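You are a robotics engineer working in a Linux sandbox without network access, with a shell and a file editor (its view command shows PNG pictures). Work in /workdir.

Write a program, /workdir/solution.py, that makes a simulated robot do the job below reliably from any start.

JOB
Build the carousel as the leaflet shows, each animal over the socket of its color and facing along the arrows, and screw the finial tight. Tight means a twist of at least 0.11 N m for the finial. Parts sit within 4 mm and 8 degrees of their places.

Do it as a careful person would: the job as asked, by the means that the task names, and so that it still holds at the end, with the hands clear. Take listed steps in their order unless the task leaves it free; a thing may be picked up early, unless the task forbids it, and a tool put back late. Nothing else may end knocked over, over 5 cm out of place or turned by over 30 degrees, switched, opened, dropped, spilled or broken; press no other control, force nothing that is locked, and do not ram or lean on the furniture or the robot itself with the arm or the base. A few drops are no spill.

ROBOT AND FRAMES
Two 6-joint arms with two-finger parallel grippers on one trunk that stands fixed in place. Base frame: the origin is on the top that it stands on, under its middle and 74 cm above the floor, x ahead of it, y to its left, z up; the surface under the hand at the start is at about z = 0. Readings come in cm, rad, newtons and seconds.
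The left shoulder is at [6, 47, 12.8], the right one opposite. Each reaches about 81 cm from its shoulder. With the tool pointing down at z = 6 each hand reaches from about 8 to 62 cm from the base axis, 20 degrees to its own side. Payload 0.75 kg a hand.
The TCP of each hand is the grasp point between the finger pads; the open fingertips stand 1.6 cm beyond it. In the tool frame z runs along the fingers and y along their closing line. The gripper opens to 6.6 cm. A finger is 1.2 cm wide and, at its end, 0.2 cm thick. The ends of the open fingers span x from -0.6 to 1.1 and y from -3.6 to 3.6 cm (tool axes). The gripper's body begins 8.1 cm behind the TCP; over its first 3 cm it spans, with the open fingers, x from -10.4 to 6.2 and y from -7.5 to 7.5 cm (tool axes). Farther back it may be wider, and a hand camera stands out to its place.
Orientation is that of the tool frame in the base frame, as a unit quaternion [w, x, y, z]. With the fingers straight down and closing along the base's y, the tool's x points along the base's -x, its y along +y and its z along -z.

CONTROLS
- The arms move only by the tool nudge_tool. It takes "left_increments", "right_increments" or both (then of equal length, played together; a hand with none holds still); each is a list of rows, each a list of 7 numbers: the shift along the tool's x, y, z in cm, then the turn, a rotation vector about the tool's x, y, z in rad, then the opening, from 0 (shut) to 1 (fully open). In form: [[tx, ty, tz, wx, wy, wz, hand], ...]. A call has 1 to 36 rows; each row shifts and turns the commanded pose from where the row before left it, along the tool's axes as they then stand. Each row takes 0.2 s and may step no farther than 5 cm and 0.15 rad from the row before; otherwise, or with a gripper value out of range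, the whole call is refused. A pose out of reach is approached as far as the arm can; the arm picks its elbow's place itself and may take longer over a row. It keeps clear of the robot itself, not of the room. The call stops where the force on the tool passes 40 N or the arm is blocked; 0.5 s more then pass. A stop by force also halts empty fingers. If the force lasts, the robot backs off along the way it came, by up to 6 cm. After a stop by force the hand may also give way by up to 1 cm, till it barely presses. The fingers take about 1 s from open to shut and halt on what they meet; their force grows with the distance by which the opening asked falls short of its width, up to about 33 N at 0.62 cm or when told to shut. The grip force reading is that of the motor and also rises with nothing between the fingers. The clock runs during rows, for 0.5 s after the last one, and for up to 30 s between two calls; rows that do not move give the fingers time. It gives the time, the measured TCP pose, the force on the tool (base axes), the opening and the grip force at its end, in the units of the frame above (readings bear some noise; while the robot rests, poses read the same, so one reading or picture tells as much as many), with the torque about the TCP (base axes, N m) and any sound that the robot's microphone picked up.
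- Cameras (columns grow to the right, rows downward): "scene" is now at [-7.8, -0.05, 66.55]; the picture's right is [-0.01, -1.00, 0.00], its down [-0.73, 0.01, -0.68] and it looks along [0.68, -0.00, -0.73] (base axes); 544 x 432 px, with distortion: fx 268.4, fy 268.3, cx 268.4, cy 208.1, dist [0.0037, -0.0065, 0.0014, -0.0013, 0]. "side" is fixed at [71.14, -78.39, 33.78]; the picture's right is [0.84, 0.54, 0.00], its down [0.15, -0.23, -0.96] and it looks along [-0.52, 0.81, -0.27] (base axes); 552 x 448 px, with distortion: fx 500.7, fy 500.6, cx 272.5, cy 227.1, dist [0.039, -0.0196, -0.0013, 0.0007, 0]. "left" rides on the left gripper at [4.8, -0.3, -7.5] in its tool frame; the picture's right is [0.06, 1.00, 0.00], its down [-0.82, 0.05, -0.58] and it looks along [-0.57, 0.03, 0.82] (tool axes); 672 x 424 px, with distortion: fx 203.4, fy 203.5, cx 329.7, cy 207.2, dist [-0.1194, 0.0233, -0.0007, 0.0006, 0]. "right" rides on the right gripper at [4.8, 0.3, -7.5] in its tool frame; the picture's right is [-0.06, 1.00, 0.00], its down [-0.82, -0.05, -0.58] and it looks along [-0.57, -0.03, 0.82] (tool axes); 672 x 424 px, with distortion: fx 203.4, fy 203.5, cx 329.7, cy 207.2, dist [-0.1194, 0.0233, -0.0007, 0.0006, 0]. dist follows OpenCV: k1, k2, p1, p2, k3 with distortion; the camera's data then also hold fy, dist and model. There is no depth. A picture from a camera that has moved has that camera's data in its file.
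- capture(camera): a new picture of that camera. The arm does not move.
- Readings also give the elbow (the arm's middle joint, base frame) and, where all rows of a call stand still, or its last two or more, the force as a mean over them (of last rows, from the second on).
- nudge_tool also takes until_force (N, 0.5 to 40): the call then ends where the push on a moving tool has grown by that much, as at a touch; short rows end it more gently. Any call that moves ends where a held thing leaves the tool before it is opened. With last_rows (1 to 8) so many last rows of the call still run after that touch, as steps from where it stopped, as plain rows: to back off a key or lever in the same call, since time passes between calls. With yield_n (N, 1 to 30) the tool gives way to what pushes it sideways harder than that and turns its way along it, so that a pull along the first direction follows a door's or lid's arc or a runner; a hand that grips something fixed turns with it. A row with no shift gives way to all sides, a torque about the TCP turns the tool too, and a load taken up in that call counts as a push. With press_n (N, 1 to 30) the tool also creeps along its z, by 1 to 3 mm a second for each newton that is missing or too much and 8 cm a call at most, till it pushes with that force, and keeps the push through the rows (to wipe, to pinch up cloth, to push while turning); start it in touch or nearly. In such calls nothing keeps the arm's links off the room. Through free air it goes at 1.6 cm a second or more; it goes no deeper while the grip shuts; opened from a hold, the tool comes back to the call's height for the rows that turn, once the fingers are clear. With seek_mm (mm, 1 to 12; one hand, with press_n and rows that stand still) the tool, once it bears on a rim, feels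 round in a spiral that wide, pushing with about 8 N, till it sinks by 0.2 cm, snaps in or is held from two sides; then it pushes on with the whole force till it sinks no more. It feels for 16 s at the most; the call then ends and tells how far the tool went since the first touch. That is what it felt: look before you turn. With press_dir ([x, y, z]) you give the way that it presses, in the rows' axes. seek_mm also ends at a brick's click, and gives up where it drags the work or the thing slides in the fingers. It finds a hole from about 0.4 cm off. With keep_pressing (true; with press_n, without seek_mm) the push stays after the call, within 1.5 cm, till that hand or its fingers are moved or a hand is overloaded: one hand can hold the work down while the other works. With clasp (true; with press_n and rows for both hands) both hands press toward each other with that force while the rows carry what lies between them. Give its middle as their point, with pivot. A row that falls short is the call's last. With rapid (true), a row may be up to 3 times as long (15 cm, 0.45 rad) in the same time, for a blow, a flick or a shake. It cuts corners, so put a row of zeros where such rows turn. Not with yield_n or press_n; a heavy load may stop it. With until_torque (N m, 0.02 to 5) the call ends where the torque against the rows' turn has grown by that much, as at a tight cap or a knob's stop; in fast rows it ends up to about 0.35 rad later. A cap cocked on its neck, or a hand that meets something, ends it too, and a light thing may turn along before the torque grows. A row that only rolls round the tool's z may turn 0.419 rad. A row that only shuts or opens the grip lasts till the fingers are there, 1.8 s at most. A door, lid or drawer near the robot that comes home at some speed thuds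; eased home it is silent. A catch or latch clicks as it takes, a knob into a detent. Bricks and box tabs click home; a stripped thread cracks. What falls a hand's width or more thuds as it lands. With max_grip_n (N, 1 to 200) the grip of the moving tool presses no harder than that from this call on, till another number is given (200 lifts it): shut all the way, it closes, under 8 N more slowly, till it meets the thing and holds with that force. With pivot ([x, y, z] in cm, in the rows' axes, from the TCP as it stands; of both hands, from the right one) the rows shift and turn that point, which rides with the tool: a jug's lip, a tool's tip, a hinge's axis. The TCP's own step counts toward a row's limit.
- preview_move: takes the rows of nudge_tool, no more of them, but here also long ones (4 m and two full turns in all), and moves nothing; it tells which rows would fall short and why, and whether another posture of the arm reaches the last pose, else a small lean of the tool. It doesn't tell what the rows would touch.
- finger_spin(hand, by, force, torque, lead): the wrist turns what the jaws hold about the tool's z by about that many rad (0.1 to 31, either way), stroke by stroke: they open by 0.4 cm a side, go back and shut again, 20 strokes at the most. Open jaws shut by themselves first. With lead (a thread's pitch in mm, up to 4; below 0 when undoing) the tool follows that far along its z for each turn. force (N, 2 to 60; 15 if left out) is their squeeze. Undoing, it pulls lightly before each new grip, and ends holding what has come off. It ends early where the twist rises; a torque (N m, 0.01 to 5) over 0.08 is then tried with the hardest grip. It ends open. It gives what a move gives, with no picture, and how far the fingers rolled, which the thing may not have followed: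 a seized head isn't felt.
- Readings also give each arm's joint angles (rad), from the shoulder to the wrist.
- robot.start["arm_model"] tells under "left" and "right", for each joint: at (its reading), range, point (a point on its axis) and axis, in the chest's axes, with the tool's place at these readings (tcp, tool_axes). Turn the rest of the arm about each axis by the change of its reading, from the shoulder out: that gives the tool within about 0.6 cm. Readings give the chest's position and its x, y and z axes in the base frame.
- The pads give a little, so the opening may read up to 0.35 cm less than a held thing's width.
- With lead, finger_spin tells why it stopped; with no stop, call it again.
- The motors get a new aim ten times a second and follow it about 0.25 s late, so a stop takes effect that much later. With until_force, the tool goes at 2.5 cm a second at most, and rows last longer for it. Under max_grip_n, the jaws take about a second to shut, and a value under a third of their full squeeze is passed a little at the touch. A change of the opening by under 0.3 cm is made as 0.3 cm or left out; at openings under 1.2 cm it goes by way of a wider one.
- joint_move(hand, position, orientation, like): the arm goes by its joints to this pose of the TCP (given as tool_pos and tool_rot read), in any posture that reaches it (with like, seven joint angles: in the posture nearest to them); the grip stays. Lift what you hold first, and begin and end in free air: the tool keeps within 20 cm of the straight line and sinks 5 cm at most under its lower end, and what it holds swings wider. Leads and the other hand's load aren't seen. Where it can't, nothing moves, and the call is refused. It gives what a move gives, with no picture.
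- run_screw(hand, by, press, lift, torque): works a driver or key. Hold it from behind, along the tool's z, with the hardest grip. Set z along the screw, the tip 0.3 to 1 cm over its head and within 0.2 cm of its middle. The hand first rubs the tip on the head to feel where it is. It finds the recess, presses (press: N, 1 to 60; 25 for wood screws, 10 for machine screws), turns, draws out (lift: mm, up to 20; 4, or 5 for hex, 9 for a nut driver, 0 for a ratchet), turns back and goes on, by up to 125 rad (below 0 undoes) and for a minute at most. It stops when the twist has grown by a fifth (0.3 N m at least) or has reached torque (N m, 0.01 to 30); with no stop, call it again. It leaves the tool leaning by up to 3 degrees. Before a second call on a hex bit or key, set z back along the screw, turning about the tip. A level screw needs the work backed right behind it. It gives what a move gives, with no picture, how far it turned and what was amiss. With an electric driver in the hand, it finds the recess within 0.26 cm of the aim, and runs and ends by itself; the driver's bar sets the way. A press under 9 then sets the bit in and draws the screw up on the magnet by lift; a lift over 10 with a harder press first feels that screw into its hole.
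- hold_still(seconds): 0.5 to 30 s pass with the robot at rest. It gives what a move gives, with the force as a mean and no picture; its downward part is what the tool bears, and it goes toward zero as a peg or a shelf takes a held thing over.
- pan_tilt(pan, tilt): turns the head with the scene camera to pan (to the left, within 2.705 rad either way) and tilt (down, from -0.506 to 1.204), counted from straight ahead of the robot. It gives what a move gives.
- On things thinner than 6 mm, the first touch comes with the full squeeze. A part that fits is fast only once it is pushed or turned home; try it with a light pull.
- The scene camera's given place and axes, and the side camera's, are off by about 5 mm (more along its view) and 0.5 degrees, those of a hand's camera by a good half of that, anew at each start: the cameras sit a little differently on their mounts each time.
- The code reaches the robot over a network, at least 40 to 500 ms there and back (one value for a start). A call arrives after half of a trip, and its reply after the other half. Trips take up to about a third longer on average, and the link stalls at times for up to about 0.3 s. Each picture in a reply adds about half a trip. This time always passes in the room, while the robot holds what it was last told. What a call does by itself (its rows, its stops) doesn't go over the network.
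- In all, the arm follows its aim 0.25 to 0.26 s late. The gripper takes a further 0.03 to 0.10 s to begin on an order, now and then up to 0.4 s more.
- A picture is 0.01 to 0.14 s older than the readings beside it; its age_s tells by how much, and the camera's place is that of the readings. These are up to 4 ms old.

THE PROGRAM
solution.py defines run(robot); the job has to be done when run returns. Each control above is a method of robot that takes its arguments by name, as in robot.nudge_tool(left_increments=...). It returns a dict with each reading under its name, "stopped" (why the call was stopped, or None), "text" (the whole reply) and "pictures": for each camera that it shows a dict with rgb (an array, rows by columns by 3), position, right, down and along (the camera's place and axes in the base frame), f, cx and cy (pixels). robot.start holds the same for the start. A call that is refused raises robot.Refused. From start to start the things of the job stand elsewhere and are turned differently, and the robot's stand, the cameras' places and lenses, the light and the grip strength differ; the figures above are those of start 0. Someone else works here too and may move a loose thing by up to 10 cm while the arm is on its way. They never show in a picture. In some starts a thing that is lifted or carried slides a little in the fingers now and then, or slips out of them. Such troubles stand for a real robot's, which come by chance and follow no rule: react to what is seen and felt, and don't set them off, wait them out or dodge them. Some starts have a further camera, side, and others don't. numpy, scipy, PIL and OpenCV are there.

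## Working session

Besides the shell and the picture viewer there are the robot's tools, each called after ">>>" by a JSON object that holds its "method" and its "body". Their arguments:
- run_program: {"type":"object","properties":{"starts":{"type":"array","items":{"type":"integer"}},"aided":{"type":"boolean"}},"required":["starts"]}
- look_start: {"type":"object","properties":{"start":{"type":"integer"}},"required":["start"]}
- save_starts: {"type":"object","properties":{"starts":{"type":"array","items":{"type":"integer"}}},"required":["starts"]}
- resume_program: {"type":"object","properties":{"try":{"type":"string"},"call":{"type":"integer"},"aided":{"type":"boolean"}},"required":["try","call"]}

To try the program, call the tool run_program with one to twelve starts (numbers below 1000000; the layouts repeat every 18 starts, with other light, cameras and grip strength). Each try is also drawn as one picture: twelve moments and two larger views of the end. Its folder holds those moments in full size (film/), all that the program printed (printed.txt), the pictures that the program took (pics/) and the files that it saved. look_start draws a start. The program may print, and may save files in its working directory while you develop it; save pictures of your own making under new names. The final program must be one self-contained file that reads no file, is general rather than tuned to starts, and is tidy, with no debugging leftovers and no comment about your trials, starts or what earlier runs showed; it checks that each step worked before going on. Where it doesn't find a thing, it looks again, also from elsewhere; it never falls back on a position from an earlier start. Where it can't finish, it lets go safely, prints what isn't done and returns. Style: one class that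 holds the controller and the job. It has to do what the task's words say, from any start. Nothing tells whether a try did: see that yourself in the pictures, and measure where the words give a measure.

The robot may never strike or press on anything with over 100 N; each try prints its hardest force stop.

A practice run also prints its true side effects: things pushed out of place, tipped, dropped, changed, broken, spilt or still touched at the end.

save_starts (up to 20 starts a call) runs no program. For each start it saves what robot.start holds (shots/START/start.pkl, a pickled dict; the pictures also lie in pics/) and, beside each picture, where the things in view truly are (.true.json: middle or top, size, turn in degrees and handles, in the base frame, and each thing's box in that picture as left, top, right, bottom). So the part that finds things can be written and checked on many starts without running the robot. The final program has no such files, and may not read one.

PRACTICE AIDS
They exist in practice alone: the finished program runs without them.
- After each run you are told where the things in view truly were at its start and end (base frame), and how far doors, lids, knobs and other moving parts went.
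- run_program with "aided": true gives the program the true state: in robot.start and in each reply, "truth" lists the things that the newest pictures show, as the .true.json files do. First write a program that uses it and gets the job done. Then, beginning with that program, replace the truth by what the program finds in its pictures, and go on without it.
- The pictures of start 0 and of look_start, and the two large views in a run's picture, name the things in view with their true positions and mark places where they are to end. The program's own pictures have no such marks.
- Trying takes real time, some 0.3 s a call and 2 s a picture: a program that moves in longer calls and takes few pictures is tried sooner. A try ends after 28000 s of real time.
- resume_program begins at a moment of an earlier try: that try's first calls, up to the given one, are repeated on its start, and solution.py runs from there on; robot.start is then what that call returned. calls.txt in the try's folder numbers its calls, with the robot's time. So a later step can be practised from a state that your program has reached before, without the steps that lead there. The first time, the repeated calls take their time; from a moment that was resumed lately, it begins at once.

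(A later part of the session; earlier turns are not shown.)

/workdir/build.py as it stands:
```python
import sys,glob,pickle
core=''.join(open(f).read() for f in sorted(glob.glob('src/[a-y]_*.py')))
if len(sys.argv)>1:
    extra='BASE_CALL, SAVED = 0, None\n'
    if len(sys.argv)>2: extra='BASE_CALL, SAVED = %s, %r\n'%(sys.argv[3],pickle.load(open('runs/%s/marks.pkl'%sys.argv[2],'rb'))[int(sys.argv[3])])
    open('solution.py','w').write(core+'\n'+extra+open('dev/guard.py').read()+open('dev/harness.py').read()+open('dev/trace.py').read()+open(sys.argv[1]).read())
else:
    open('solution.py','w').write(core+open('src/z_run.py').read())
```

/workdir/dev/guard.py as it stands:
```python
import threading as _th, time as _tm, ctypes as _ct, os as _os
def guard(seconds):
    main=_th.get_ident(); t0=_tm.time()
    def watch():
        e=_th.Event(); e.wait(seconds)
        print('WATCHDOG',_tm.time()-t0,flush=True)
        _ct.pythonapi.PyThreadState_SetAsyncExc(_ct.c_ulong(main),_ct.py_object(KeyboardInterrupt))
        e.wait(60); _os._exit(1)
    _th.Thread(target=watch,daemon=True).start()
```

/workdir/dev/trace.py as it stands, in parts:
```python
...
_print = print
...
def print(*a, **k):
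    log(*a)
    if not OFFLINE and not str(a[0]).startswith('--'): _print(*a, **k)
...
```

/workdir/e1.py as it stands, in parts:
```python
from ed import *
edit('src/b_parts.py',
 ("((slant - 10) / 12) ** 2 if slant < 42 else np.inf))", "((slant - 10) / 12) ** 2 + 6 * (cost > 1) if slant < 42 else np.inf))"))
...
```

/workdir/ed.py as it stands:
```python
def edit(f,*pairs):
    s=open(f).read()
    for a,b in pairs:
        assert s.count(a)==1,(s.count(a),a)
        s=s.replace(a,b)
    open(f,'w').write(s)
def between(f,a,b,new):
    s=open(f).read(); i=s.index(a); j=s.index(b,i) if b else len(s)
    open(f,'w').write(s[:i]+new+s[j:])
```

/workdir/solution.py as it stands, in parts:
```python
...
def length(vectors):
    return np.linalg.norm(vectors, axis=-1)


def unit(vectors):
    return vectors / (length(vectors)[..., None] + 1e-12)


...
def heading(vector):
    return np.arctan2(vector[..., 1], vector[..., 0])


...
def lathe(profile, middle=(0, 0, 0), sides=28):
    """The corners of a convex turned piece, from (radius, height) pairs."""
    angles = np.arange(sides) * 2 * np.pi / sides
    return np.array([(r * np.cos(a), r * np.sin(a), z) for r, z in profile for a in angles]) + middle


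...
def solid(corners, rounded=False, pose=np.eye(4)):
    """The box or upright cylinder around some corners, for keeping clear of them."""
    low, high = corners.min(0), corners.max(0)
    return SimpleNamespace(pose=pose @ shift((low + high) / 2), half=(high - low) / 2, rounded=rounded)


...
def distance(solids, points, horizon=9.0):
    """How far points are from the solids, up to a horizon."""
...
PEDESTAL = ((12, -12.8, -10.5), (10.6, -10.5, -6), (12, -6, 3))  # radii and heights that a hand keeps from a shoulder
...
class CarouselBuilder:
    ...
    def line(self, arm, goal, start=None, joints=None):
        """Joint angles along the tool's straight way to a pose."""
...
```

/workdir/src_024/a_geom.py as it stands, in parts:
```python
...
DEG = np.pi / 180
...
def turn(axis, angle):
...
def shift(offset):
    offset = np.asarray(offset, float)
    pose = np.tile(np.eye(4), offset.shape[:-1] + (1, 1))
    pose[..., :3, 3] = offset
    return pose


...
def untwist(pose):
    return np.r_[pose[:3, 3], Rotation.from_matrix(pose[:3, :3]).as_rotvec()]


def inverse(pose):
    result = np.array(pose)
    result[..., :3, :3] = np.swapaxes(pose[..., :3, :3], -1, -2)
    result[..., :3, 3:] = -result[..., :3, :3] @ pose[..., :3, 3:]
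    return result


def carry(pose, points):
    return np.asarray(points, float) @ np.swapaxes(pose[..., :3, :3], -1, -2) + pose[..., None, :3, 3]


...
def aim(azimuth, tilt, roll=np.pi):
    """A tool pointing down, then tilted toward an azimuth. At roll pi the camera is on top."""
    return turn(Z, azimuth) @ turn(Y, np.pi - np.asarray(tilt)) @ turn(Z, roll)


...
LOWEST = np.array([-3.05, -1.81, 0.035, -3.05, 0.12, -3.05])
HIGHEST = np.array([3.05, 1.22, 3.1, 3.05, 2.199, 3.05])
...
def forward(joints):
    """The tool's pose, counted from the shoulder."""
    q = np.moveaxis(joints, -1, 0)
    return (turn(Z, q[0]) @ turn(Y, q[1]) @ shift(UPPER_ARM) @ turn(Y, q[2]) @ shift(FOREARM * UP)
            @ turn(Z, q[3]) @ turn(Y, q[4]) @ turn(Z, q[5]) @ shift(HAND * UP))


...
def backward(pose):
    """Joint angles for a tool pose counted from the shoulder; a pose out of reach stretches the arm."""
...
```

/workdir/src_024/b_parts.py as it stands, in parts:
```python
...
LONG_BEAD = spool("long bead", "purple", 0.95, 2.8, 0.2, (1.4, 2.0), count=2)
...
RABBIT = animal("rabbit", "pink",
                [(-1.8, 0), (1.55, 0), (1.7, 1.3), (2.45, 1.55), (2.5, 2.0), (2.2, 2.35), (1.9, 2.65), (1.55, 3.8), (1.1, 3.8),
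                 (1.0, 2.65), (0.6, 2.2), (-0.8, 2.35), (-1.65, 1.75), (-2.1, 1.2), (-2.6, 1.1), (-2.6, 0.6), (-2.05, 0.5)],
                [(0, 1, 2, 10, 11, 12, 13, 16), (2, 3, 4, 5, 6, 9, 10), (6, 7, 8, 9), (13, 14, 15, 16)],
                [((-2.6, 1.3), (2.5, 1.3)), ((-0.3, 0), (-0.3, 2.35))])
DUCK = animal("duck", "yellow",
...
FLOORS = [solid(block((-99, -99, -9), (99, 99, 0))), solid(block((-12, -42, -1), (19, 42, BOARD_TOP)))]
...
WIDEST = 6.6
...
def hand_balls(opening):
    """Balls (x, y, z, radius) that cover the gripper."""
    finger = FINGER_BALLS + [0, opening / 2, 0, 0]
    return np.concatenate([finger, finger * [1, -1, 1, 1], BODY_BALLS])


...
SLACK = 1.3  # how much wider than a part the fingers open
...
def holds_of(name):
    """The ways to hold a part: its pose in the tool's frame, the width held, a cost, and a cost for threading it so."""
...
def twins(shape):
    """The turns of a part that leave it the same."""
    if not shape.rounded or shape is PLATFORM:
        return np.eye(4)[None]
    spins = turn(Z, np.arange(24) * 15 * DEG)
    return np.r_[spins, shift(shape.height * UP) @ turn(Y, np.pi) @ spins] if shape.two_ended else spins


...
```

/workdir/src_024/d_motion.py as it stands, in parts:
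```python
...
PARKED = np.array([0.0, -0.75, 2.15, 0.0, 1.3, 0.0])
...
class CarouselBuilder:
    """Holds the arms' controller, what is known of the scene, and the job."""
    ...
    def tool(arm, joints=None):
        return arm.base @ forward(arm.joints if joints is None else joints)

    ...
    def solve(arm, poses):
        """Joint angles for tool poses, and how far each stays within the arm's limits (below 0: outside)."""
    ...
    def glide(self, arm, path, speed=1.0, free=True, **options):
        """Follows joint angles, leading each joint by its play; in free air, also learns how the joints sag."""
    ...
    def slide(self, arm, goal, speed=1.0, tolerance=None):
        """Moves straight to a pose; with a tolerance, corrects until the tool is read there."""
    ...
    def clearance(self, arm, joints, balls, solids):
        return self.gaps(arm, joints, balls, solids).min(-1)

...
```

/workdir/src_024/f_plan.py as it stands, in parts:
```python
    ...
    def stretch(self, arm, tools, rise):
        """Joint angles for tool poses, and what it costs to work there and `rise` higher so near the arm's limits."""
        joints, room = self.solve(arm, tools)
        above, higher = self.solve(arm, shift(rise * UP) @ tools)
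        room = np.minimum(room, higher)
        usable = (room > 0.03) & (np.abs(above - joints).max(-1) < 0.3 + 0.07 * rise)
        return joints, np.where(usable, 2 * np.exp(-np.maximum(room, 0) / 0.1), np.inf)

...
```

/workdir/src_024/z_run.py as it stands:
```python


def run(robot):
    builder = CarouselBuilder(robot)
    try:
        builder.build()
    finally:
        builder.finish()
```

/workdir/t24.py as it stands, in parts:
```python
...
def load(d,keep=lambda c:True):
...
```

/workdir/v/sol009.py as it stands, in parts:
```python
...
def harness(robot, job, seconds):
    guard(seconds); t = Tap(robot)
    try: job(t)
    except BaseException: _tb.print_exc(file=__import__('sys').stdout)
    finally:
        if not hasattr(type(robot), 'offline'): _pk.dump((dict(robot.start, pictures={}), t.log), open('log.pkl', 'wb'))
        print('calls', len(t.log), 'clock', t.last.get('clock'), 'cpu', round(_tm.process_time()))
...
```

```bash
cd /workdir && cut -c1-260 runs/025_start14/printed.txt | sed 's/left hand would fall short: //; s/, [0-9, ]*18 / /'; timeout 500 python3 t48.py "10:long bead" 14:rabbit
```

```text
0 0 180 row 1 (row 1: joint 6 at its end (1 is at the shoulder); short by 7.2 cm and 0.07 rad; no clear posture reaches the last pose from here)
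0 0 90 row 1 (row 1: joint 6 at its end (1 is at the shoulder); short by 10.6 cm and 1.641 rad; no clear posture reaches the last pose from here)
0 0 10 row 1 (row 1: joint 6 at its end (1 is at the shoulder); short by 10.7 cm and 3.037 rad; no clear posture reaches the last pose from here)
180 20 0 row 1 (row 1: joint 6 at its end (1 is at the shoulder); short by 7.2 cm and 0.279 rad; no clear posture reaches the last pose from here)
180 20 170 row 15 (row 15: the arm would meet the robot's body; short by 0.9 cm and 0.0 rad; no clear posture reaches the last pose from here)
180 40 0 row 1 (row 1: joint 6 at its end (1 is at the shoulder); short by 7.9 cm and 0.541 rad; no clear posture reaches the last pose from here)
90 20 180 row 1 (row 1: joint 6 at its end (1 is at the shoulder); short by 10.6 cm and 1.658 rad; no clear posture reaches the last pose from here)
90 40 180 row 1 (row 1: joint 6 at its end (1 is at the shoulder); short by 10.6 cm and 1.728 rad; no clear posture reaches the last pose from here)
-90 20 180 row 9 (row 9: the arm would meet the robot's body; short by 0.7 cm and 0.0 rad; no clear posture reaches the last pose from here)
-90 40 180 row 9 (row 9: the arm would meet the robot's body; short by 0.5 cm and 0.0 rad; no clear posture reaches the last pose from here)
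90 20 0 row 9 (row 9: the arm would meet the robot's body; short by 1.2 cm and 0.0 rad; no clear posture reaches the last pose from here)
90 40 0 row 8 (row 8: the arm would meet the robot's body; short by 0.4 cm and 0.0 rad; no clear posture reaches the last pose from here)
135 30 180 row 1 (row 1: joint 6 at its end (1 is at the shoulder); short by 10.7 cm and 2.443 rad; no clear posture reaches the last pose from here)
135 30 0 row 12 (row 12: the arm would meet the robot's body; short by 1.1 cm and 0.0 rad; no clear posture reaches the last pose from here)
180 20 90 row 11 (row 11: the arm would meet the robot's body; short by 0.9 cm and 0.0 rad; no clear posture reaches the last pose from here)
180 28 90 row 11 (row 11: the arm would meet the robot's body; short by 0.5 cm and 0.0 rad; no clear posture reaches the last pose from here)
0 0 135 row 1 (row 1: joint 6 at its end (1 is at the shoulder); short by 10.5 cm and 0.855 rad; no clear posture reaches the last pose from here)
0 0 45 row 1 (row 1: joint 6 at its end (1 is at the shoulder); short by 10.7 cm and 2.426 rad; no clear posture reaches the last pose from here)
calls 21 clock 6.5 cpu 1
== 10 long bead [-17.  -36.7   1. ] mid [-17.  -35.3   1. ] z-> [-0.03  1.    0.  ]
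   left w1.90 holds 636 reach 0
   right w1.90 holds 636 reach 486 free 2 best 0.20 by 17 at [-23. -47.   1.] az -88 tilt 38 top
== 14 rabbit [-13.1  36.4   0.8] mid [-14.8  37.2   0.8] z-> [-0.91  0.42  0.  ]
   left w2.35 holds 60 reach 60 free 0 best -1.79 by 16 at [-29.  42.  11.] az-115 tilt 52 low
   left w5.10 holds 90 reach 41 free 0 best -0.11 by 1 at [4. 0. 0.] az 155 tilt 23 top
   right w2.35 holds 60 reach 0
   right w5.10 holds 90 reach 0
```

```bash
cd /workdir && grep -n "Setback" runs/02[234]_*/trace.txt | grep -v "024_start1[034]\|024_start[17]/" | cut -c1-230; python3 - <<'E'
import pickle,glob,re
for f in sorted(glob.glob('runs/02[234]_*/log.pkl')):
    st,log=pickle.load(open(f,'rb'))
    for i,(n,k,x) in enumerate(log,1):
        if not isinstance(x,str) and ('body' in x.get('text','') or 'out of reach' in x.get('text','')):
            h='left' if 'left_increments' in k else 'right'
            print(f,i,h,x[h+'_tool_pos'],x[h+'_tool_rot'],x['text'][:200].replace('\n',' '))
E
```

```text
runs/022_start0/trace.txt:32:Setback: the teal drum is no longer where it was
runs/022_start0/trace.txt:132:Setback: the short bead does not show in its place
runs/022_start0/trace.txt:165:Setback: the short bead does not show in its place
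runs/022_start0/trace.txt:193:Setback: the short bead is no longer where it was
runs/022_start0/trace.txt:204:Setback: the right arm stopped: stopped in row 10 (right hand): the force on the tool passed its limit at 40 N (the readings are from after the stop); the commanded pose is now the measured one
runs/022_start0/trace.txt:228:Setback: the short bead is no longer where it was
runs/022_start0/trace.txt:253:Setback: the short bead is no longer where it was
runs/022_start0/trace.txt:278:Setback: the short bead is no longer where it was
runs/022_start0/trace.txt:301:Setback: the short bead is no longer where it was
runs/022_start0/trace.txt:324:Setback: the short bead is no longer where it was
runs/022_start0/trace.txt:345:Setback: the short bead is no longer where it was
runs/022_start0/trace.txt:370:Setback: the short bead is no longer where it was
runs/022_start0/trace.txt:389:Setback: the short bead is no longer where it was
runs/022_start0/trace.txt:413:Setback: the short bead is no longer where it was
runs/022_start0/trace.txt:434:Setback: the short bead is no longer where it was
runs/022_start0/trace.txt:458:Setback: the left arm stopped: stopped in row 9 (left hand): the held thing left the tool; the commanded pose is now the measured one
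runs/022_start0/trace.txt:461:Setback: the short bead has slipped out of the hand
runs/022_start0/trace.txt:481:Setback: the short bead is not in view
runs/022_start0/trace.txt:501:Setback: the short bead is not in view
runs/022_start12/trace.txt:24:Setback: the platform does not go in
runs/022_start12/trace.txt:44:Setback: the teal drum does not go in
runs/022_start12/trace.txt:137:Setback: the short bead does not show in its place
runs/022_start12/trace.txt:167:Setback: the short bead does not show in its place
runs/022_start12/trace.txt:169:Setback: the right arm stopped: stopped in row 22 (right hand): the force on the tool passed its limit at 40 N (the readings are from after the stop); the commanded pose is now the measured one
runs/022_start12/trace.txt:188:Setback: the short bead is not in view
runs/022_start12/trace.txt:204:Setback: the short bead is not in view
runs/022_start12/trace.txt:220:Setback: the short bead is not in view
runs/022_start12/trace.txt:240:Setback: the short bead is not in view
runs/022_start12/trace.txt:262:Setback: the short bead is not in view
runs/022_start12/trace.txt:283:Setback: the short bead is not in view
runs/022_start12/trace.txt:305:Setback: the short bead is not in view
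runs/022_start12/trace.txt:326:Setback: the short bead is not in view
runs/022_start12/trace.txt:343:Setback: the short bead is not in view
runs/022_start12/trace.txt:364:Setback: the short bead is not in view
runs/022_start12/trace.txt:381:Setback: the short bead is not in view
runs/022_start12/trace.txt:401:Setback: the short bead is not in view
runs/022_start12/trace.txt:422:Setback: the short bead is not in view
runs/022_start12/trace.txt:445:Setback: the short bead is not in view
runs/022_start12/trace.txt:464:Setback: the short bead is not in view
runs/022_start16/trace.txt:39:Setback: the teal drum does not go in
runs/022_start16/trace.txt:94:Setback: the pole does not go in
runs/022_start16/trace.txt:138:Setback: the short bead does not show in its place
runs/022_start16/trace.txt:173:Setback: the short bead does not show in its place
runs/022_start16/trace.txt:192:Setback: the short bead is no longer where it was
runs/022_start16/trace.txt:212:Setback: the short bead is not in view
runs/022_start16/trace.txt:228:Setback: the short bead is not in view
runs/022_start16/trace.txt:247:Setback: the short bead is not in view
runs/022_start16/trace.txt:269:Setback: the short bead is not in view
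runs/022_start16/trace.txt:287:Setback: the short bead is not in view
runs/022_start16/trace.txt:305:Setback: the short bead is not in view
runs/022_start16/trace.txt:324:Setback: the short bead is not in view
runs/022_start16/trace.txt:340:Setback: the short bead is not in view
runs/022_start16/trace.txt:357:Setback: the short bead is not in view
runs/022_start16/trace.txt:376:Setback: the short bead is not in view
runs/022_start16/trace.txt:394:Setback: the short bead is not in view
runs/022_start16/trace.txt:411:Setback: the short bead is not in view
runs/022_start16/trace.txt:427:Setback: the short bead is not in view
runs/022_start16/trace.txt:443:Setback: the short bead is not in view
runs/022_start16/trace.txt:459:Setback: the short bead is not in view
runs/022_start3/trace.txt:135:Setback: the short bead does not show in its place
runs/022_start3/trace.txt:148:Setback: the short bead does not go in
runs/022_start3/trace.txt:155:Setback: the short bead does not go in
runs/022_start3/trace.txt:162:Setback: the short bead does not go in
runs/022_start3/trace.txt:169:Setback: the short bead does not go in
runs/022_start3/trace.txt:193:Setback: the short bead does not show in its place
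runs/022_start3/trace.txt:197:Setback: the short bead is no longer where it was
runs/022_start3/trace.txt:209:Setback: the short bead does not go in
runs/022_start3/trace.txt:216:Setback: the short bead does not go in
runs/022_start3/trace.txt:223:Setback: the short bead does not go in
runs/022_start3/trace.txt:230:Setback: the short bead does not go in
runs/022_start3/trace.txt:233:Setback: the right arm stopped: stopped in row 1 (right hand): the force on the tool passed its limit at 40 N (the readings are from after the stop); the commanded pose is now the measured one
runs/022_start3/trace.txt:237:Setback: the right arm stopped: stopped in row 1 (right hand): the force on the tool passed its limit at 41 N (the readings are from after the stop); the commanded pose is now the measured one
runs/022_start4/trace.txt:38:Setback: the teal drum does not go in
runs/022_start4/trace.txt:44:Setback: the teal drum does not go in
runs/022_start4/trace.txt:50:Setback: the teal drum does not go in
runs/022_start4/trace.txt:56:Setback: the teal drum does not go in
runs/022_start4/trace.txt:157:Setback: the short bead does not show in its place
runs/022_start4/trace.txt:191:Setback: the short bead does not show in its place
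runs/022_start4/trace.txt:209:Setback: the short bead is no longer where it was
runs/022_start4/trace.txt:229:Setback: the short bead is not in view
runs/022_start4/trace.txt:247:Setback: the short bead is not in view
runs/022_start4/trace.txt:266:Setback: the short bead is not in view
runs/022_start4/trace.txt:285:Setback: the short bead is not in view
runs/022_start4/trace.txt:300:Setback: the short bead is not in view
runs/022_start4/trace.txt:316:Setback: the short bead is not in view
runs/022_start4/trace.txt:331:Setback: the short bead is not in view
runs/022_start4/trace.txt:347:Setback: the short bead is not in view
runs/022_start4/trace.txt:366:Setback: the short bead is not in view
runs/022_start4/trace.txt:381:Setback: the short bead is not in view
runs/022_start4/trace.txt:400:Setback: the short bead is not in view
runs/022_start4/trace.txt:416:Setback: the short bead is not in view
runs/022_start4/trace.txt:434:Setback: the short bead is not in view
runs/022_start4/trace.txt:450:Setback: the short bead is not in view
runs/022_start4/trace.txt:468:Setback: the short bead is not in view
runs/022_start9/trace.txt:126:Setback: the short bead does not show in its place
runs/022_start9/trace.txt:164:Setback: the short bead does not show in its place
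runs/022_start9/trace.txt:178:Setback: the short bead is not in view
runs/022_start9/trace.txt:192:Setback: the short bead is not in view
runs/022_start9/trace.txt:206:Setback: the short bead is not in view
runs/022_start9/trace.txt:220:Setback: the short bead is not in view
runs/022_start9/trace.txt:234:Setback: the short bead is not in view
runs/022_start9/trace.txt:248:Setback: the short bead is not in view
runs/022_start9/trace.txt:262:Setback: the short bead is not in view
runs/022_start9/trace.txt:276:Setback: the short bead is not in view
runs/022_start9/trace.txt:290:Setback: the short bead is not in view
runs/022_start9/trace.txt:304:Setback: the short bead is not in view
runs/022_start9/trace.txt:318:Setback: the short bead is not in view
runs/022_start9/trace.txt:350:Setback: the short bead does not show in its place
runs/022_start9/trace.txt:369:Setback: the short bead does not show in its place
runs/022_start9/trace.txt:383:Setback: the short bead is not in view
runs/022_start9/trace.txt:398:Setback: the short bead is not in view
runs/022_start9/trace.txt:413:Setback: the short bead is not in view
runs/023_start0/trace.txt:24:Setback: the platform does not go in
runs/023_start0/trace.txt:81:Setback: the pole does not go in
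runs/023_start0/trace.txt:185:Setback: the rabbit does not go in
runs/023_start0/trace.txt:265:Setback: the canopy does not go in
runs/023_start0/trace.txt:271:Setback: the canopy does not go in
runs/023_start0/trace.txt:277:Setback: the canopy does not go in
runs/023_start0/trace.txt:283:Setback: the canopy does not go in
runs/023_start0/trace.txt:304:Setback: the canopy does not go in
runs/023_start0/trace.txt:310:Setback: the canopy does not go in
runs/023_start0/trace.txt:316:Setback: the canopy does not go in
runs/023_start0/trace.txt:334:Setback: the crown ring does not go in
runs/023_start12/trace.txt:100:Setback: the pole does not go in
runs/023_start12/trace.txt:211:Setback: the snail does not go in
runs/023_start12/trace.txt:254:Setback: the canopy does not go in
runs/023_start12/trace.txt:260:Setback: the canopy does not go in
runs/023_start12/trace.txt:266:Setback: the canopy does not go in
runs/023_start16/trace.txt:103:Setback: the pole does not go in
runs/023_start16/trace.txt:125:Setback: the short bead does not go in
runs/023_start16/trace.txt:211:Setback: something is in the way of the left hand
runs/023_start16/trace.txt:221:Setback: the snail does not go in
runs/023_start16/trace.txt:251:Setback: the whale does not show in its place
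runs/023_start16/trace.txt:288:Setback: the canopy does not go in
runs/023_start16/trace.txt:305:Setback: the crown ring does not go in
runs/023_start3/trace.txt:156:Setback: the long bead does not go in
runs/023_start3/trace.txt:185:Setback: the left arm stopped: short of its goal
runs/023_start3/trace.txt:190:Setback: the left arm stopped: short of its goal
runs/023_start3/trace.txt:195:Setback: the left arm stopped: short of its goal
runs/023_start3/trace.txt:288:Setback: the canopy does not go in
runs/023_start3/trace.txt:294:Setback: the canopy does not go in
runs/023_start3/trace.txt:318:Setback: something is in the way of the left hand
runs/023_start3/trace.txt:322:Setback: something is in the way of the left hand
runs/023_start3/trace.txt:326:Setback: something is in the way of the left hand
runs/023_start4/trace.txt:18:Setback: the left arm stopped: stopped in row 4 (left hand): the held thing left the tool; the commanded pose is now the measured one
runs/023_start4/trace.txt:21:Setback: the platform has slipped out of the hand
runs/023_start9/trace.txt:11:Setback: the washer does not go in
runs/023_start9/trace.txt:193:Setback: the duck does not go in
runs/023_start9/trace.txt:219:Setback: the snail does not go in
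runs/024_start15/trace.txt:40:Setback: the teal drum does not go in
runs/024_start15/trace.txt:132:Setback: the fingers have missed the short bead
runs/024_start15/trace.txt:144:Setback: the short bead does not go in
runs/024_start15/trace.txt:241:Setback: the whale does not go in
runs/024_start2/trace.txt:45:Setback: the yellow drum is no longer where it was
runs/024_start2/trace.txt:154:Setback: the long bead does not go in
runs/024_start2/trace.txt:265:Setback: the right arm stopped: stopped in row 5 (right hand): the held thing left the tool; the commanded pose is now the measured one
runs/024_start2/trace.txt:268:Setback: the canopy has slipped out of the hand
runs/024_start5/trace.txt:37:Setback: the teal drum is no longer where it was
runs/024_start5/trace.txt:133:Setback: the short bead does not go in
runs/024_start5/trace.txt:172:Setback: the long bead does not go in
runs/024_start5/trace.txt:286:Setback: the canopy does not go in
runs/024_start6/trace.txt:294:Setback: the crown ring does not go in
runs/024_start6/trace.txt:300:Setback: the crown ring does not go in
runs/024_start6/trace.txt:306:Setback: the crown ring does not go in
runs/024_start6/trace.txt:312:Setback: the crown ring does not go in
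runs/024_start8/trace.txt:215:Setback: the snail does not go in
runs/023_start3/log.pkl 521 left [19.89, 41.73, 10.29] [0.151, 0.834, 0.394, -0.355] clock: 870.0 left_tool_pos: [19.89, 41.73, 10.29] left_tool_rot: [0.151, 0.834, 0.394, -0.355] left_force: [1.5, 1.0, 2.7] left_torque: [-0.1, 0.15, 0.0] left_width: 4.2 left_finger_force: 0.1 left_jo
runs/023_start3/log.pkl 529 left [20.05, 41.58, 2.38] [-0.298, -0.404, 0.855, -0.131] clock: 882.8 left_tool_pos: [20.05, 41.58, 2.38] left_tool_rot: [-0.298, -0.404, 0.855, -0.131] left_force: [2.0, 1.2, 3.2] left_torque: [-0.05, 0.15, -0.15] left_width: 2.9 left_finger_force: 0.1 lef
runs/023_start3/log.pkl 535 left [19.68, 41.24, 4.88] [0.154, 0.834, 0.392, -0.357] clock: 895.1 left_tool_pos: [19.68, 41.24, 4.88] left_tool_rot: [0.154, 0.834, 0.392, -0.357] left_force: [1.4, 1.6, 3.4] left_torque: [-0.03, 0.18, -0.12] left_width: 2.9 left_finger_force: 0.0 left_
```

```bash
cd /workdir && cat > dev/e21.py <<'E'
import re
def job(r):
    b = CarouselBuilder(r); arm = b.arms[0]; rng = np.random.default_rng(0)
    b.slide(arm, shift([-3, 0, 32 - b.tool(arm)[2, 3]]) @ b.tool(arm), speed=4)
    def pose(az, rad, z, way, tilt, roll): return turn(Z, az) @ shift([rad, 0, z - 12.8]) @ aim(way * DEG, tilt * DEG, roll * DEG)
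    b.glide(arm, backward(pose(-0.4, 30, 20, 0, 0, 20)), speed=4)
    out = []
    for i in range(900):
        az, z, way, tilt, roll, op = rng.uniform(-1.6, 0.2), rng.choice([1.8, 2.5, 4, 7, 10]), rng.uniform(-180, 180), rng.uniform(0, 50), rng.uniform(-180, 180), rng.uniform(0.4, 1)
        G = np.array([pose(az, rad, z, way, tilt, roll) for rad in np.arange(28, 7.9, -1.0)]); Q = backward(G)
        if np.any(Q < LOWEST + .02) or np.any(Q > HIGHEST - .02) or np.abs(np.diff(Q, axis=0)).max() > .5: continue
        if (carry(G[0], hand_balls(op * WIDEST)[:, :3])[:, 2] - hand_balls(1)[:, 3]).min() < -12.8: continue
        P = np.r_[forward(np.linspace(arm.command, Q[0], 9)[:-1]), G]
        rows = [[*map(float, untwist(s)), float(op)] for s in inverse(P[:-1]) @ P[1:]]
        try: t = r.preview_move(left_increments=rows)['text']
        except r.Refused as e: t = str(e)
        out.append((G, op, t))
        if len(out) >= 320: break
    _pk.dump(out, open('probe.pkl', 'wb'))
def run(robot): harness(robot, job, 600)
E
python3 build.py dev/e21.py
```

```text
(no output)
```

>>> {"method": "run_program", "body": {"starts": [14], "aided": true}}

```text
start 14: the program ran to its end; ended at 48 s after 323 calls; force stops 0; side effects: none; picture: runs/026_start14/film.png
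truly, at the start (base frame, cm): brass washer middle [26.0, 17.0, 2.2], turned -90.0 degrees; carousel platform middle [43.5, 26.5, 2.7], turned -70.0 degrees; column drum middle [51.7, 10.4, 3.0], turned 164.0 degrees; column drum middle [49.3, 5.2, 3.0], turned 105.0 degrees; striped canopy middle [43.5, -17.5, 3.3], turned -90.0 degrees; crown ring middle [46.1, -38.3, 1.3], turned 94.0 degrees; carousel pole middle [29.0, 41.0, 5.8], turned -90.0 degrees; short bead middle [17.2, -21.1, 0.6], turned 140.0 degrees; wooden duck middle [25.2, -25.8, 3.1], turned -80.0 degrees; carousel pole middle [35.0, 41.0, 5.8], turned -90.0 degrees; long bead middle [16.5, -7.5, 1.4], turned -74.0 degrees; wooden whale middle [23.5, 21.8, 2.8], turned 175.0 degrees; carousel pole middle [41.0, 41.0, 5.8], turned -90.0 degrees; short bead middle [58.2, -29.3, 0.6], turned 62.0 degrees; wooden rabbit middle [19.7, 41.7, 0.8], turned -115.0 degrees; carousel pole middle [47.0, 41.0, 5.8], turned -90.0 degrees
truly, at the end (base frame, cm): brass washer middle [26.0, 17.0, 2.2], turned -90.0 degrees; carousel platform middle [43.5, 26.5, 2.7], turned -70.0 degrees; column drum middle [51.7, 10.4, 3.0], turned 164.0 degrees; column drum middle [49.3, 5.2, 3.0], turned 105.0 degrees; striped canopy middle [43.5, -17.5, 3.3], turned -90.0 degrees; crown ring middle [46.1, -38.3, 1.3], turned 94.0 degrees; carousel pole middle [29.0, 41.0, 5.8], turned -90.0 degrees; short bead middle [17.2, -21.1, 0.6], turned 140.0 degrees; wooden duck middle [25.2, -25.8, 3.1], turned -80.0 degrees; carousel pole middle [35.0, 41.0, 5.8], turned -90.0 degrees; long bead middle [16.5, -7.5, 1.4], turned -74.0 degrees; wooden whale middle [23.5, 21.8, 2.8], turned 175.0 degrees; carousel pole middle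 [41.0, 41.0, 5.8], turned -90.0 degrees; short bead middle [58.2, -29.3, 0.6], turned 62.0 degrees; wooden rabbit middle [19.7, 41.7, 0.8], turned -115.0 degrees; carousel pole middle [47.0, 41.0, 5.8], turned -90.0 degrees
calls 323 clock 4.5 cpu 2
```

```bash
cd /workdir && python3 build.py && cat > t52.py <<'E'
import pickle,re
from solution import *
import matplotlib; matplotlib.use('Agg'); import matplotlib.pyplot as plt
out=pickle.load(open('runs/026_start14/probe.pkl','rb')); D=[]
for G,op,t in out:
    m=re.search(r'\(row (\d+): ([^;]*); short by ([\d.]+) cm',t)
    if not m or 'body' not in m[2] or int(m[1])<=8: print('skip',t[:100]); continue
    k=int(m[1])-9; P=G[k].copy(); P[:2,3]+=unit(P[:2,3])*float(m[3]); D.append((P,op))
print(len(D))
fig,ax=plt.subplots(1,3,figsize=(15,6))
for P,op in D:
    B=hand_balls(op*WIDEST); p=carry(P,B[:,:3]); r=length(p[:,:2])-B[:,3]
    q=backward(P); loc=carry(turn(Z,-q[0]),p)
    for sel,c in ((B[:,2]>-8.01,'b'),((B[:,2]<-7.6)&(B[:,3]>1.5),'r')):
        i=np.flatnonzero(sel)[r[sel].argmin()]; ax[0].plot(r[i],p[i,2],c+'.')
        if c=='r': ax[1 if p[i,2]<-2 else 2].plot(*(unit(loc[i,:2])*r[i]),'.',c=plt.cm.jet((p[i,2]+10)/25))
for a in ax: a.grid()
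plt.savefig('v/a.png',dpi=85)
for ped in (PEDESTAL,((12,-12.8,-10.5),(10,-10.5,3)),((11.5,-12.8,-10.5),(9.5,-10.5,3))):
    S=[solid(lathe([(a,l),(a,h)]),True) for a,l,h in ped]; sp=[]
    for P,op in D:
        B=hand_balls(op*WIDEST); sp.append((distance(S,carry(P,B[:,:3]))-B[:,3]-(0.1+0.04*(1.6-B[:,2]))).min())
    print(ped,np.percentile(sp,[0,10,50,75,90,97,100]).round(2))
E
python3 t52.py | tail
```

```text
Traceback (most recent call last):
  File "/workdir/t52.py", line 3, in <module>
    import matplotlib; matplotlib.use('Agg'); import matplotlib.pyplot as plt
    ^^^^^^^^^^^^^^^^^
ModuleNotFoundError: No module named 'matplotlib'
```

```bash
cd /workdir && cat > t52.py <<'E'
import pickle,re
from solution import *
out=pickle.load(open('runs/026_start14/probe.pkl','rb')); D=[]; n=0
for G,op,t in out:
    m=re.search(r'\(row (\d+): ([^;]*); short by ([\d.]+) cm',t)
    if not m or 'body' not in m[2] or int(m[1])<=8:
        n+=1
        if n<4: print('skip',t[:200])
        continue
    k=int(m[1])-9; P=G[k].copy(); P[:2,3]+=unit(P[:2,3])*float(m[3]); D.append((P,op))
print(len(D),n)
im=np.full((700,1300,3),255,np.uint8)
for k in range(0,21,2): cv2.line(im,(k*30,0),(k*30,700),(200,200,200)); cv2.putText(im,str(k),(k*30,690),0,.5,(0,0,0))
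for k in range(-12,14,4): cv2.line(im,(0,350-k*24),(600,350-k*24),(200,200,200)); cv2.putText(im,str(k),(0,350-k*24),0,.5,(0,0,0))
for k in (8,10,12): cv2.circle(im,(850,350),k*24,(200,200,200))
for P,op in D:
    B=hand_balls(op*WIDEST); p=carry(P,B[:,:3]); r=length(p[:,:2])-B[:,3]
    loc=carry(turn(Z,-backward(P)[0]),p); i=r.argmin(); kind=0 if B[i,3]<1.5 else 1 if B[i,0]>4 else 2 if B[i,0]<-4 else 3
    c=[(255,0,0),(0,160,0),(0,0,255),(0,0,0)][kind]
    cv2.circle(im,(int(r[i]*30),int(350-p[i,2]*24)),3,c,-1)
    if kind: cv2.circle(im,tuple(np.int32((850,350)+24*unit(loc[i,:2])*r[i]).tolist()),3,c,-1)
cv2.imwrite('v/a.png',im)
for ped in (PEDESTAL,((12,-12.8,-10.5),(10,-10.5,3)),((11.5,-12.8,-10.5),(9.5,-10.5,3))):
    S=[solid(lathe([(a,l),(a,h)]),True) for a,l,h in ped]; sp=[]
    for P,op in D:
        B=hand_balls(op*WIDEST); sp.append((distance(S,carry(P,B[:,:3]))-B[:,3]-(0.1+0.04*(1.6-B[:,2]))).min())
    print(ped,np.percentile(sp,[0,10,50,75,90,97,100]).round(2))
E
python3 t52.py | tail
```

```text
320 0
((12, -12.8, -10.5), (10.6, -10.5, -6), (12, -6, 3)) [-6.17 -4.06 -2.05 -1.23 -0.15  0.83  2.47]
((12, -12.8, -10.5), (10, -10.5, 3)) [-5.42 -2.96 -0.4   0.5   1.42  2.2   3.3 ]
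((11.5, -12.8, -10.5), (9.5, -10.5, 3)) [-4.92 -2.51  0.02  0.98  1.88  2.7   3.8 ]
```

View /workdir/v/a.png

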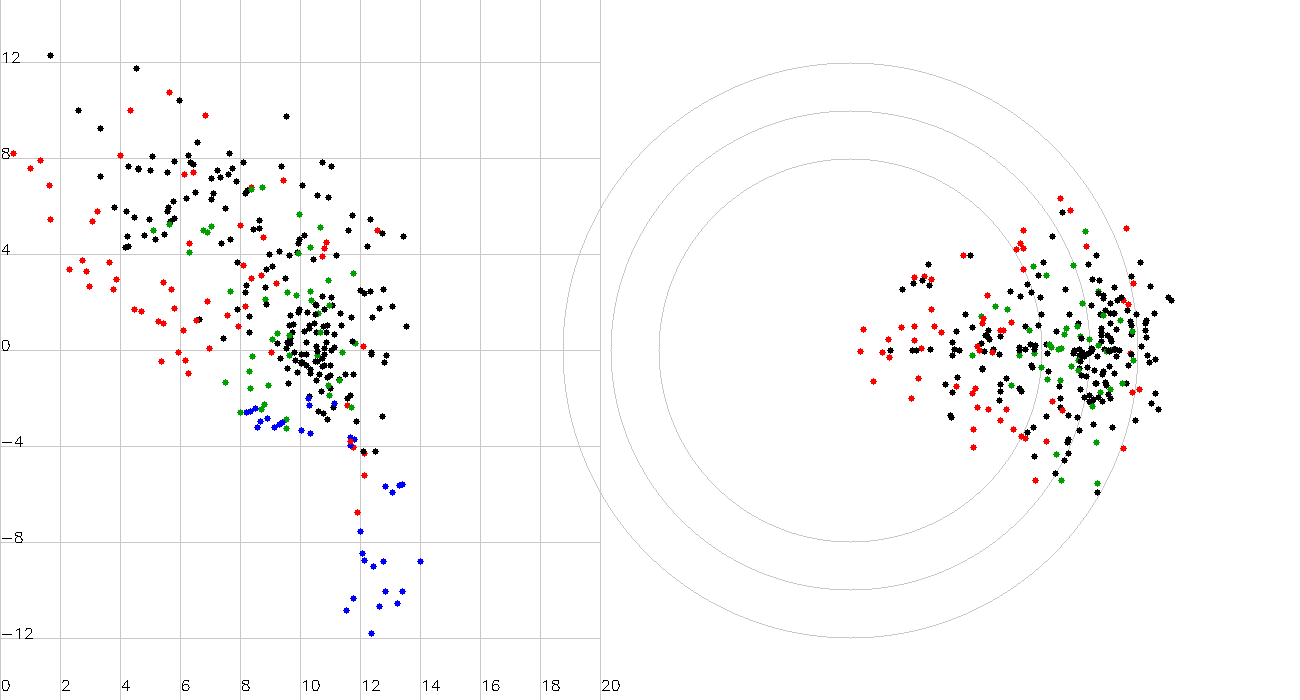

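```bash
cd /workdir && cat > t53.py <<'E'
import pickle,re
from solution import *
out=pickle.load(open('runs/026_start14/probe.pkl','rb')); D=[]
for G,op,t in out:
    m=re.search(r'\(row (\d+): ([^;]*); short by ([\d.]+) cm',t)
    k=int(m[1])-9; P=G[k].copy(); P[:2,3]+=unit(P[:2,3])*float(m[3]); D.append((P,op,float(m[3])))
print(np.percentile([d[2] for d in D],[0,10,50,90,100]))
B=np.array([hand_balls(op*WIDEST) for P,op,_ in D]); Ps=np.array([d[0] for d in D]); p=np.einsum('nij,nkj->nki',Ps[:,:3,:3],B[...,:3])+Ps[:,None,:3,3]
Q=backward(Ps); loc=np.einsum('nji,nkj->nki',turn(Z,Q[:,0])[:,:3,:3],p)
def box(p,lo,hi):
    g=np.abs(p-(np.array(lo)+hi)/2)-(np.array(hi)-lo)/2; return length(np.maximum(g,0))+np.minimum(g.max(-1),0)
def cyl(p,r,h):
    g=np.stack([length(p[...,:2])-r,p[...,2]-h],-1); return length(np.maximum(g,0))+np.minimum(g.max(-1),0)
def ball(p,z,r): return length(p-[0,0,z])-r
models={'cylcyl':(lambda x:np.minimum(cyl(p,x[0],x[1]),cyl(p,x[2],x[3]))-x[4],[10,-7,6,0,2]),
 'boxcyl':(lambda x:np.minimum(box(p,[-15,-x[5],-20],[x[0],15,x[1]]),cyl(p,x[2],x[3]))-x[4],[10,-7,6,0,2,10]),
 'ballball':(lambda x:np.minimum(ball(p,x[1],x[0]),ball(p,x[3],x[2])),[13,-9,8,0]),
 'ball':(lambda x:ball(p,x[1],x[0]),[13,-9]),}
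for n,(f,x0) in models.items():
    r=least_squares(lambda x:(f(x)-B[...,3]).min(1),x0,loss='soft_l1',f_scale=.3); print(n,r.x.round(2),np.percentile(r.fun,[0,3,10,50,90,97,100]).round(2))
# hand as simple capsules against the base
ring=lambda x:np.stack([np.linspace([x[0],-x[1],x[2]],[x[0],x[1],x[2]],9)])[0]
def g(x,kind):
    hb=np.r_[np.c_[ring(x[0:3]),np.full(9,x[3])],np.c_[np.linspace([0,0,x[4]],[0,0,-20],12),np.full(12,x[5])],[[x[6],0,x[7],x[8]]]]
    q=carry(Ps,hb[:,:3]); base=(lambda u:cyl(u,x[9],x[10])) if kind=='cyl' else (lambda u:ball(u,x[10],x[9]))
    fing=(base(p[:,:-21])-B[:,:-21,3]).min(1)-x[11]
    return np.minimum((base(q)-hb[:,3]).min(1),fing)
for kind,b0 in (('cyl',[12,-5]),('ball',[13,-9])):
    x0=np.array([0,6,-9,3.5,-8,4,4.8,-8,2.5,*b0,0.]); r=least_squares(lambda x:np.r_[g(x,kind),(x-x0)*.05],x0,loss='soft_l1',f_scale=.3); print(kind,r.x.round(2),np.percentile(g(r.x,kind),[0,3,10,50,90,97,100]).round(2))
for i in np.argsort(Ps[:,2,3]+length(Ps[:,:2,3]))[:14]: print('az %.0f r %.1f z %.1f op %.1f'%(heading(Ps[i,:3,3])/DEG,length(Ps[i,:2,3]),Ps[i,2,3]+12.8,D[i][1]*6.6),(inverse(turn(Z,heading(Ps[i,:3,3])))@Ps[i])[:3,:3].T.round(2).tolist())
E
python3 t53.py
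```

```text
[0.3 0.4 0.9 1.2 1.4]
cylcyl [17.9   0.55 11.89  2.89 -4.93] [-1.96 -1.24 -0.93 -0.    0.92  1.21  2.56]
boxcyl [ 29.51  10.65  22.43  13.46 -15.56  28.74] [-1.84 -1.15 -0.57  0.04  0.62  1.01  3.27]
ballball [ 14.17 -12.12  13.34 -16.86] [-3.09 -2.35 -1.79  0.04  1.31  1.79  2.34]
ball [ 14.17 -12.12] [-3.09 -2.35 -1.79  0.04  1.31  1.79  2.34]
cyl [ -0.35  -3.63  -7.11  -1.83 -14.91   3.06   1.58  -5.36  -3.73  17.31
   0.2   -4.52] [-2.24 -1.19 -0.76 -0.    0.78  1.52  2.75]
ball [  0.04   3.58  -3.58   1.93 -17.15   9.18   1.09  -6.85   2.07  14.11
 -10.63  -1.5 ] [-4.86 -1.7  -1.16  0.02  0.89  1.2   2.98]
az -82 r 12.9 z 1.8 op 3.7 [[-0.96, -0.09, 0.28], [-0.09, 1.0, 0.02], [-0.28, -0.01, -0.96]]
az -33 r 13.8 z 2.5 op 4.3 [[-0.85, -0.23, 0.47], [-0.29, 0.96, -0.05], [-0.43, -0.18, -0.88]]
az -64 r 14.8 z 1.8 op 3.6 [[-0.67, -0.41, 0.62], [-0.57, 0.82, -0.08], [-0.47, -0.4, -0.78]]
az -25 r 14.9 z 1.8 op 6.0 [[-1.0, 0.02, -0.02], [0.02, 1.0, 0.01], [0.02, 0.01, -1.0]]
az -86 r 14.9 z 1.8 op 4.1 [[-0.96, 0.26, 0.09], [0.25, 0.96, -0.09], [-0.11, -0.07, -0.99]]
az -54 r 14.3 z 2.5 op 4.0 [[-0.96, 0.27, 0.0], [0.27, 0.96, 0.0], [-0.0, 0.0, -1.0]]
az -64 r 13.0 z 4.0 op 2.8 [[-0.97, 0.11, 0.21], [0.09, 0.99, -0.09], [-0.22, -0.07, -0.97]]
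az -85 r 13.0 z 4.0 op 6.6 [[0.99, 0.08, -0.15], [0.03, -0.96, -0.29], [-0.17, 0.28, -0.95]]
az -65 r 13.0 z 4.0 op 6.5 [[0.99, -0.15, -0.03], [-0.09, -0.74, 0.66], [-0.12, -0.65, -0.75]]
az -42 r 13.2 z 4.0 op 2.7 [[0.92, -0.27, -0.29], [-0.05, -0.81, 0.58], [-0.39, -0.52, -0.76]]
az -3 r 13.2 z 4.0 op 2.8 [[0.93, 0.15, -0.34], [0.07, -0.97, -0.23], [-0.36, 0.2, -0.91]]
az -65 r 13.2 z 4.0 op 4.0 [[0.73, -0.13, -0.67], [0.14, -0.93, 0.33], [-0.67, -0.34, -0.66]]
az -10 r 14.7 z 2.5 op 5.2 [[-0.88, 0.34, 0.32], [0.37, 0.93, 0.03], [-0.29, 0.14, -0.95]]
az -35 r 14.8 z 2.5 op 3.0 [[-0.73, 0.53, 0.43], [0.23, 0.78, -0.58], [-0.64, -0.32, -0.7]]
```

```bash
cd /workdir && python3 - <<'E'
from ed import *
edit('src/b_parts.py',("[((-2.6, 1.3), (2.5, 1.3)), ((-0.3, 0), (-0.3, 2.35))])","[((-2.6, 1.3), (2.5, 1.3)), ((-0.3, 0), (-0.3, 2.35)), ((-1.2, 2.07), (1.55, 0))])"))
E
cat > dev/e21.py <<'E'
import re
def job(r):
    b = CarouselBuilder(r)
    for arm in b.arms:
        b.slide(arm, shift([-3, 0, 32 - b.tool(arm)[2, 3]]) @ b.tool(arm), speed=4)
        b.glide(arm, [np.r_[0, arm.joints[1:]], PARKED], speed=4)
    for arm, shape, pose in ((b.arms[1], LONG_BEAD, shift([12.5, -35.8, 0.95]) @ turn(Z, -178 * DEG) @ turn(X, np.pi / 2)), (b.arms[0], RABBIT, shift([19.7, 41.7, 0.8]) @ turn(Z, -115 * DEG) @ turn(X, np.pi / 2))):
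        H = holds_of(shape.name); pose = pose @ shift(-shape.middle); out = []
        tools = (pose @ twins(shape))[:, None] @ inverse(H.poses); I = np.tile(np.arange(len(H.costs)), len(tools)); tools = tools.reshape(-1, 4, 4)
        ok = (np.abs(tools[:, 2, 1]) < .3) & (tools[:, 2, 2] < -.5); tools, I = tools[ok], I[ok]
        joints, c = b.stretch(arm, tools, 5.0)
        for tool, i, q, cc in zip(tools, I, joints, c):
            op = min(WIDEST, H.widths[i] + SLACK)
            if np.isinf(cc) or b.clearance(arm, q, hand_balls(op), FLOORS[:1]) < 0.1: continue
            if length(tool[:2, 3] + 0 - arm.base[:2, 3]) > length((tool[:3, 3] - 10 * tool[:3, 2])[:2] - arm.base[:2, 3]) + 1: continue
            far = b.solve(arm, shift([*(8 * unit(tool[:2, 3] - arm.base[:2, 3])), 5]) @ tool)[0]
            P = forward(np.r_[np.linspace(arm.command, far, 9), np.linspace(far, q, 8)[1:]])
            rows = [[*map(float, untwist(s)), float(op / WIDEST)] for s in inverse(P[:-1]) @ P[1:]]
            try: t = r.preview_move(**{arm.name + '_increments': rows})['text']
            except r.Refused as e: t = str(e)
            out.append((tool, i, t))
        _pk.dump(out, open('probe_%s.pkl' % arm.name, 'wb')); _print(len(out))
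def run(robot): harness(robot, job, 900)
E
python3 build.py dev/e21.py
```

```text
(no output)
```

>>> {"method": "run_program", "body": {"starts": [10], "aided": true}}

```text
start 10: the program ran to its end; ended at 46 s after 114 calls; force stops 0; side effects: none; picture: runs/027_start10/film.png
truly, at the start (base frame, cm): brass washer middle [21.0, 12.0, 2.2], turned -90.0 degrees; carousel platform middle [38.5, 21.5, 2.7], turned -70.0 degrees; column drum middle [41.6, -4.9, 3.0], turned -126.0 degrees; column drum middle [42.2, 2.4, 3.0], turned 125.0 degrees; striped canopy middle [38.5, -22.5, 3.3], turned -90.0 degrees; crown ring middle [43.1, -38.6, 1.8], turned -178.0 degrees; carousel pole middle [24.0, 36.0, 5.8], turned -90.0 degrees; short bead middle [25.7, -40.4, 1.8], turned -72.0 degrees; wooden duck middle [17.8, -36.2, 3.1], turned 2.0 degrees; carousel pole middle [30.0, 36.0, 5.8], turned -90.0 degrees; long bead middle [12.5, -35.8, 0.9], turned -178.0 degrees; wooden whale middle [11.8, 11.6, 1.6], turned 63.0 degrees; carousel pole middle [36.0, 36.0, 5.8], turned -90.0 degrees; short bead middle [38.0, -43.7, 0.6], turned 87.0 degrees; wooden rabbit middle [12.6, -3.3, 2.0], turned 39.0 degrees; carousel pole middle [42.0, 36.0, 5.8], turned -90.0 degrees
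truly, at the end (base frame, cm): brass washer middle [21.0, 12.0, 2.2], turned -90.0 degrees; carousel platform middle [38.5, 21.5, 2.7], turned -70.0 degrees; column drum middle [41.6, -4.9, 3.0], turned -126.0 degrees; column drum middle [42.2, 2.4, 3.0], turned 125.0 degrees; striped canopy middle [38.5, -22.5, 3.3], turned -90.0 degrees; crown ring middle [43.1, -38.6, 1.8], turned -178.0 degrees; carousel pole middle [24.0, 36.0, 5.8], turned -90.0 degrees; short bead middle [25.7, -40.4, 1.8], turned -72.0 degrees; wooden duck middle [17.8, -36.2, 3.1], turned 2.0 degrees; carousel pole middle [30.0, 36.0, 5.8], turned -90.0 degrees; long bead middle [12.5, -35.8, 0.9], turned -178.0 degrees; wooden whale middle [11.8, 11.6, 1.6], turned 63.0 degrees; carousel pole middle [36.0, 36.0, 5.8], turned -90.0 degrees; short bead middle [38.0, -43.7, 0.6], turned 87.0 degrees; wooden rabbit middle [12.6, -3.3, 2.0], turned 39.0 degrees; carousel pole middle [42.0, 36.0, 5.8], turned -90.0 degrees
69
39
calls 114 clock 14.2 cpu 1
```

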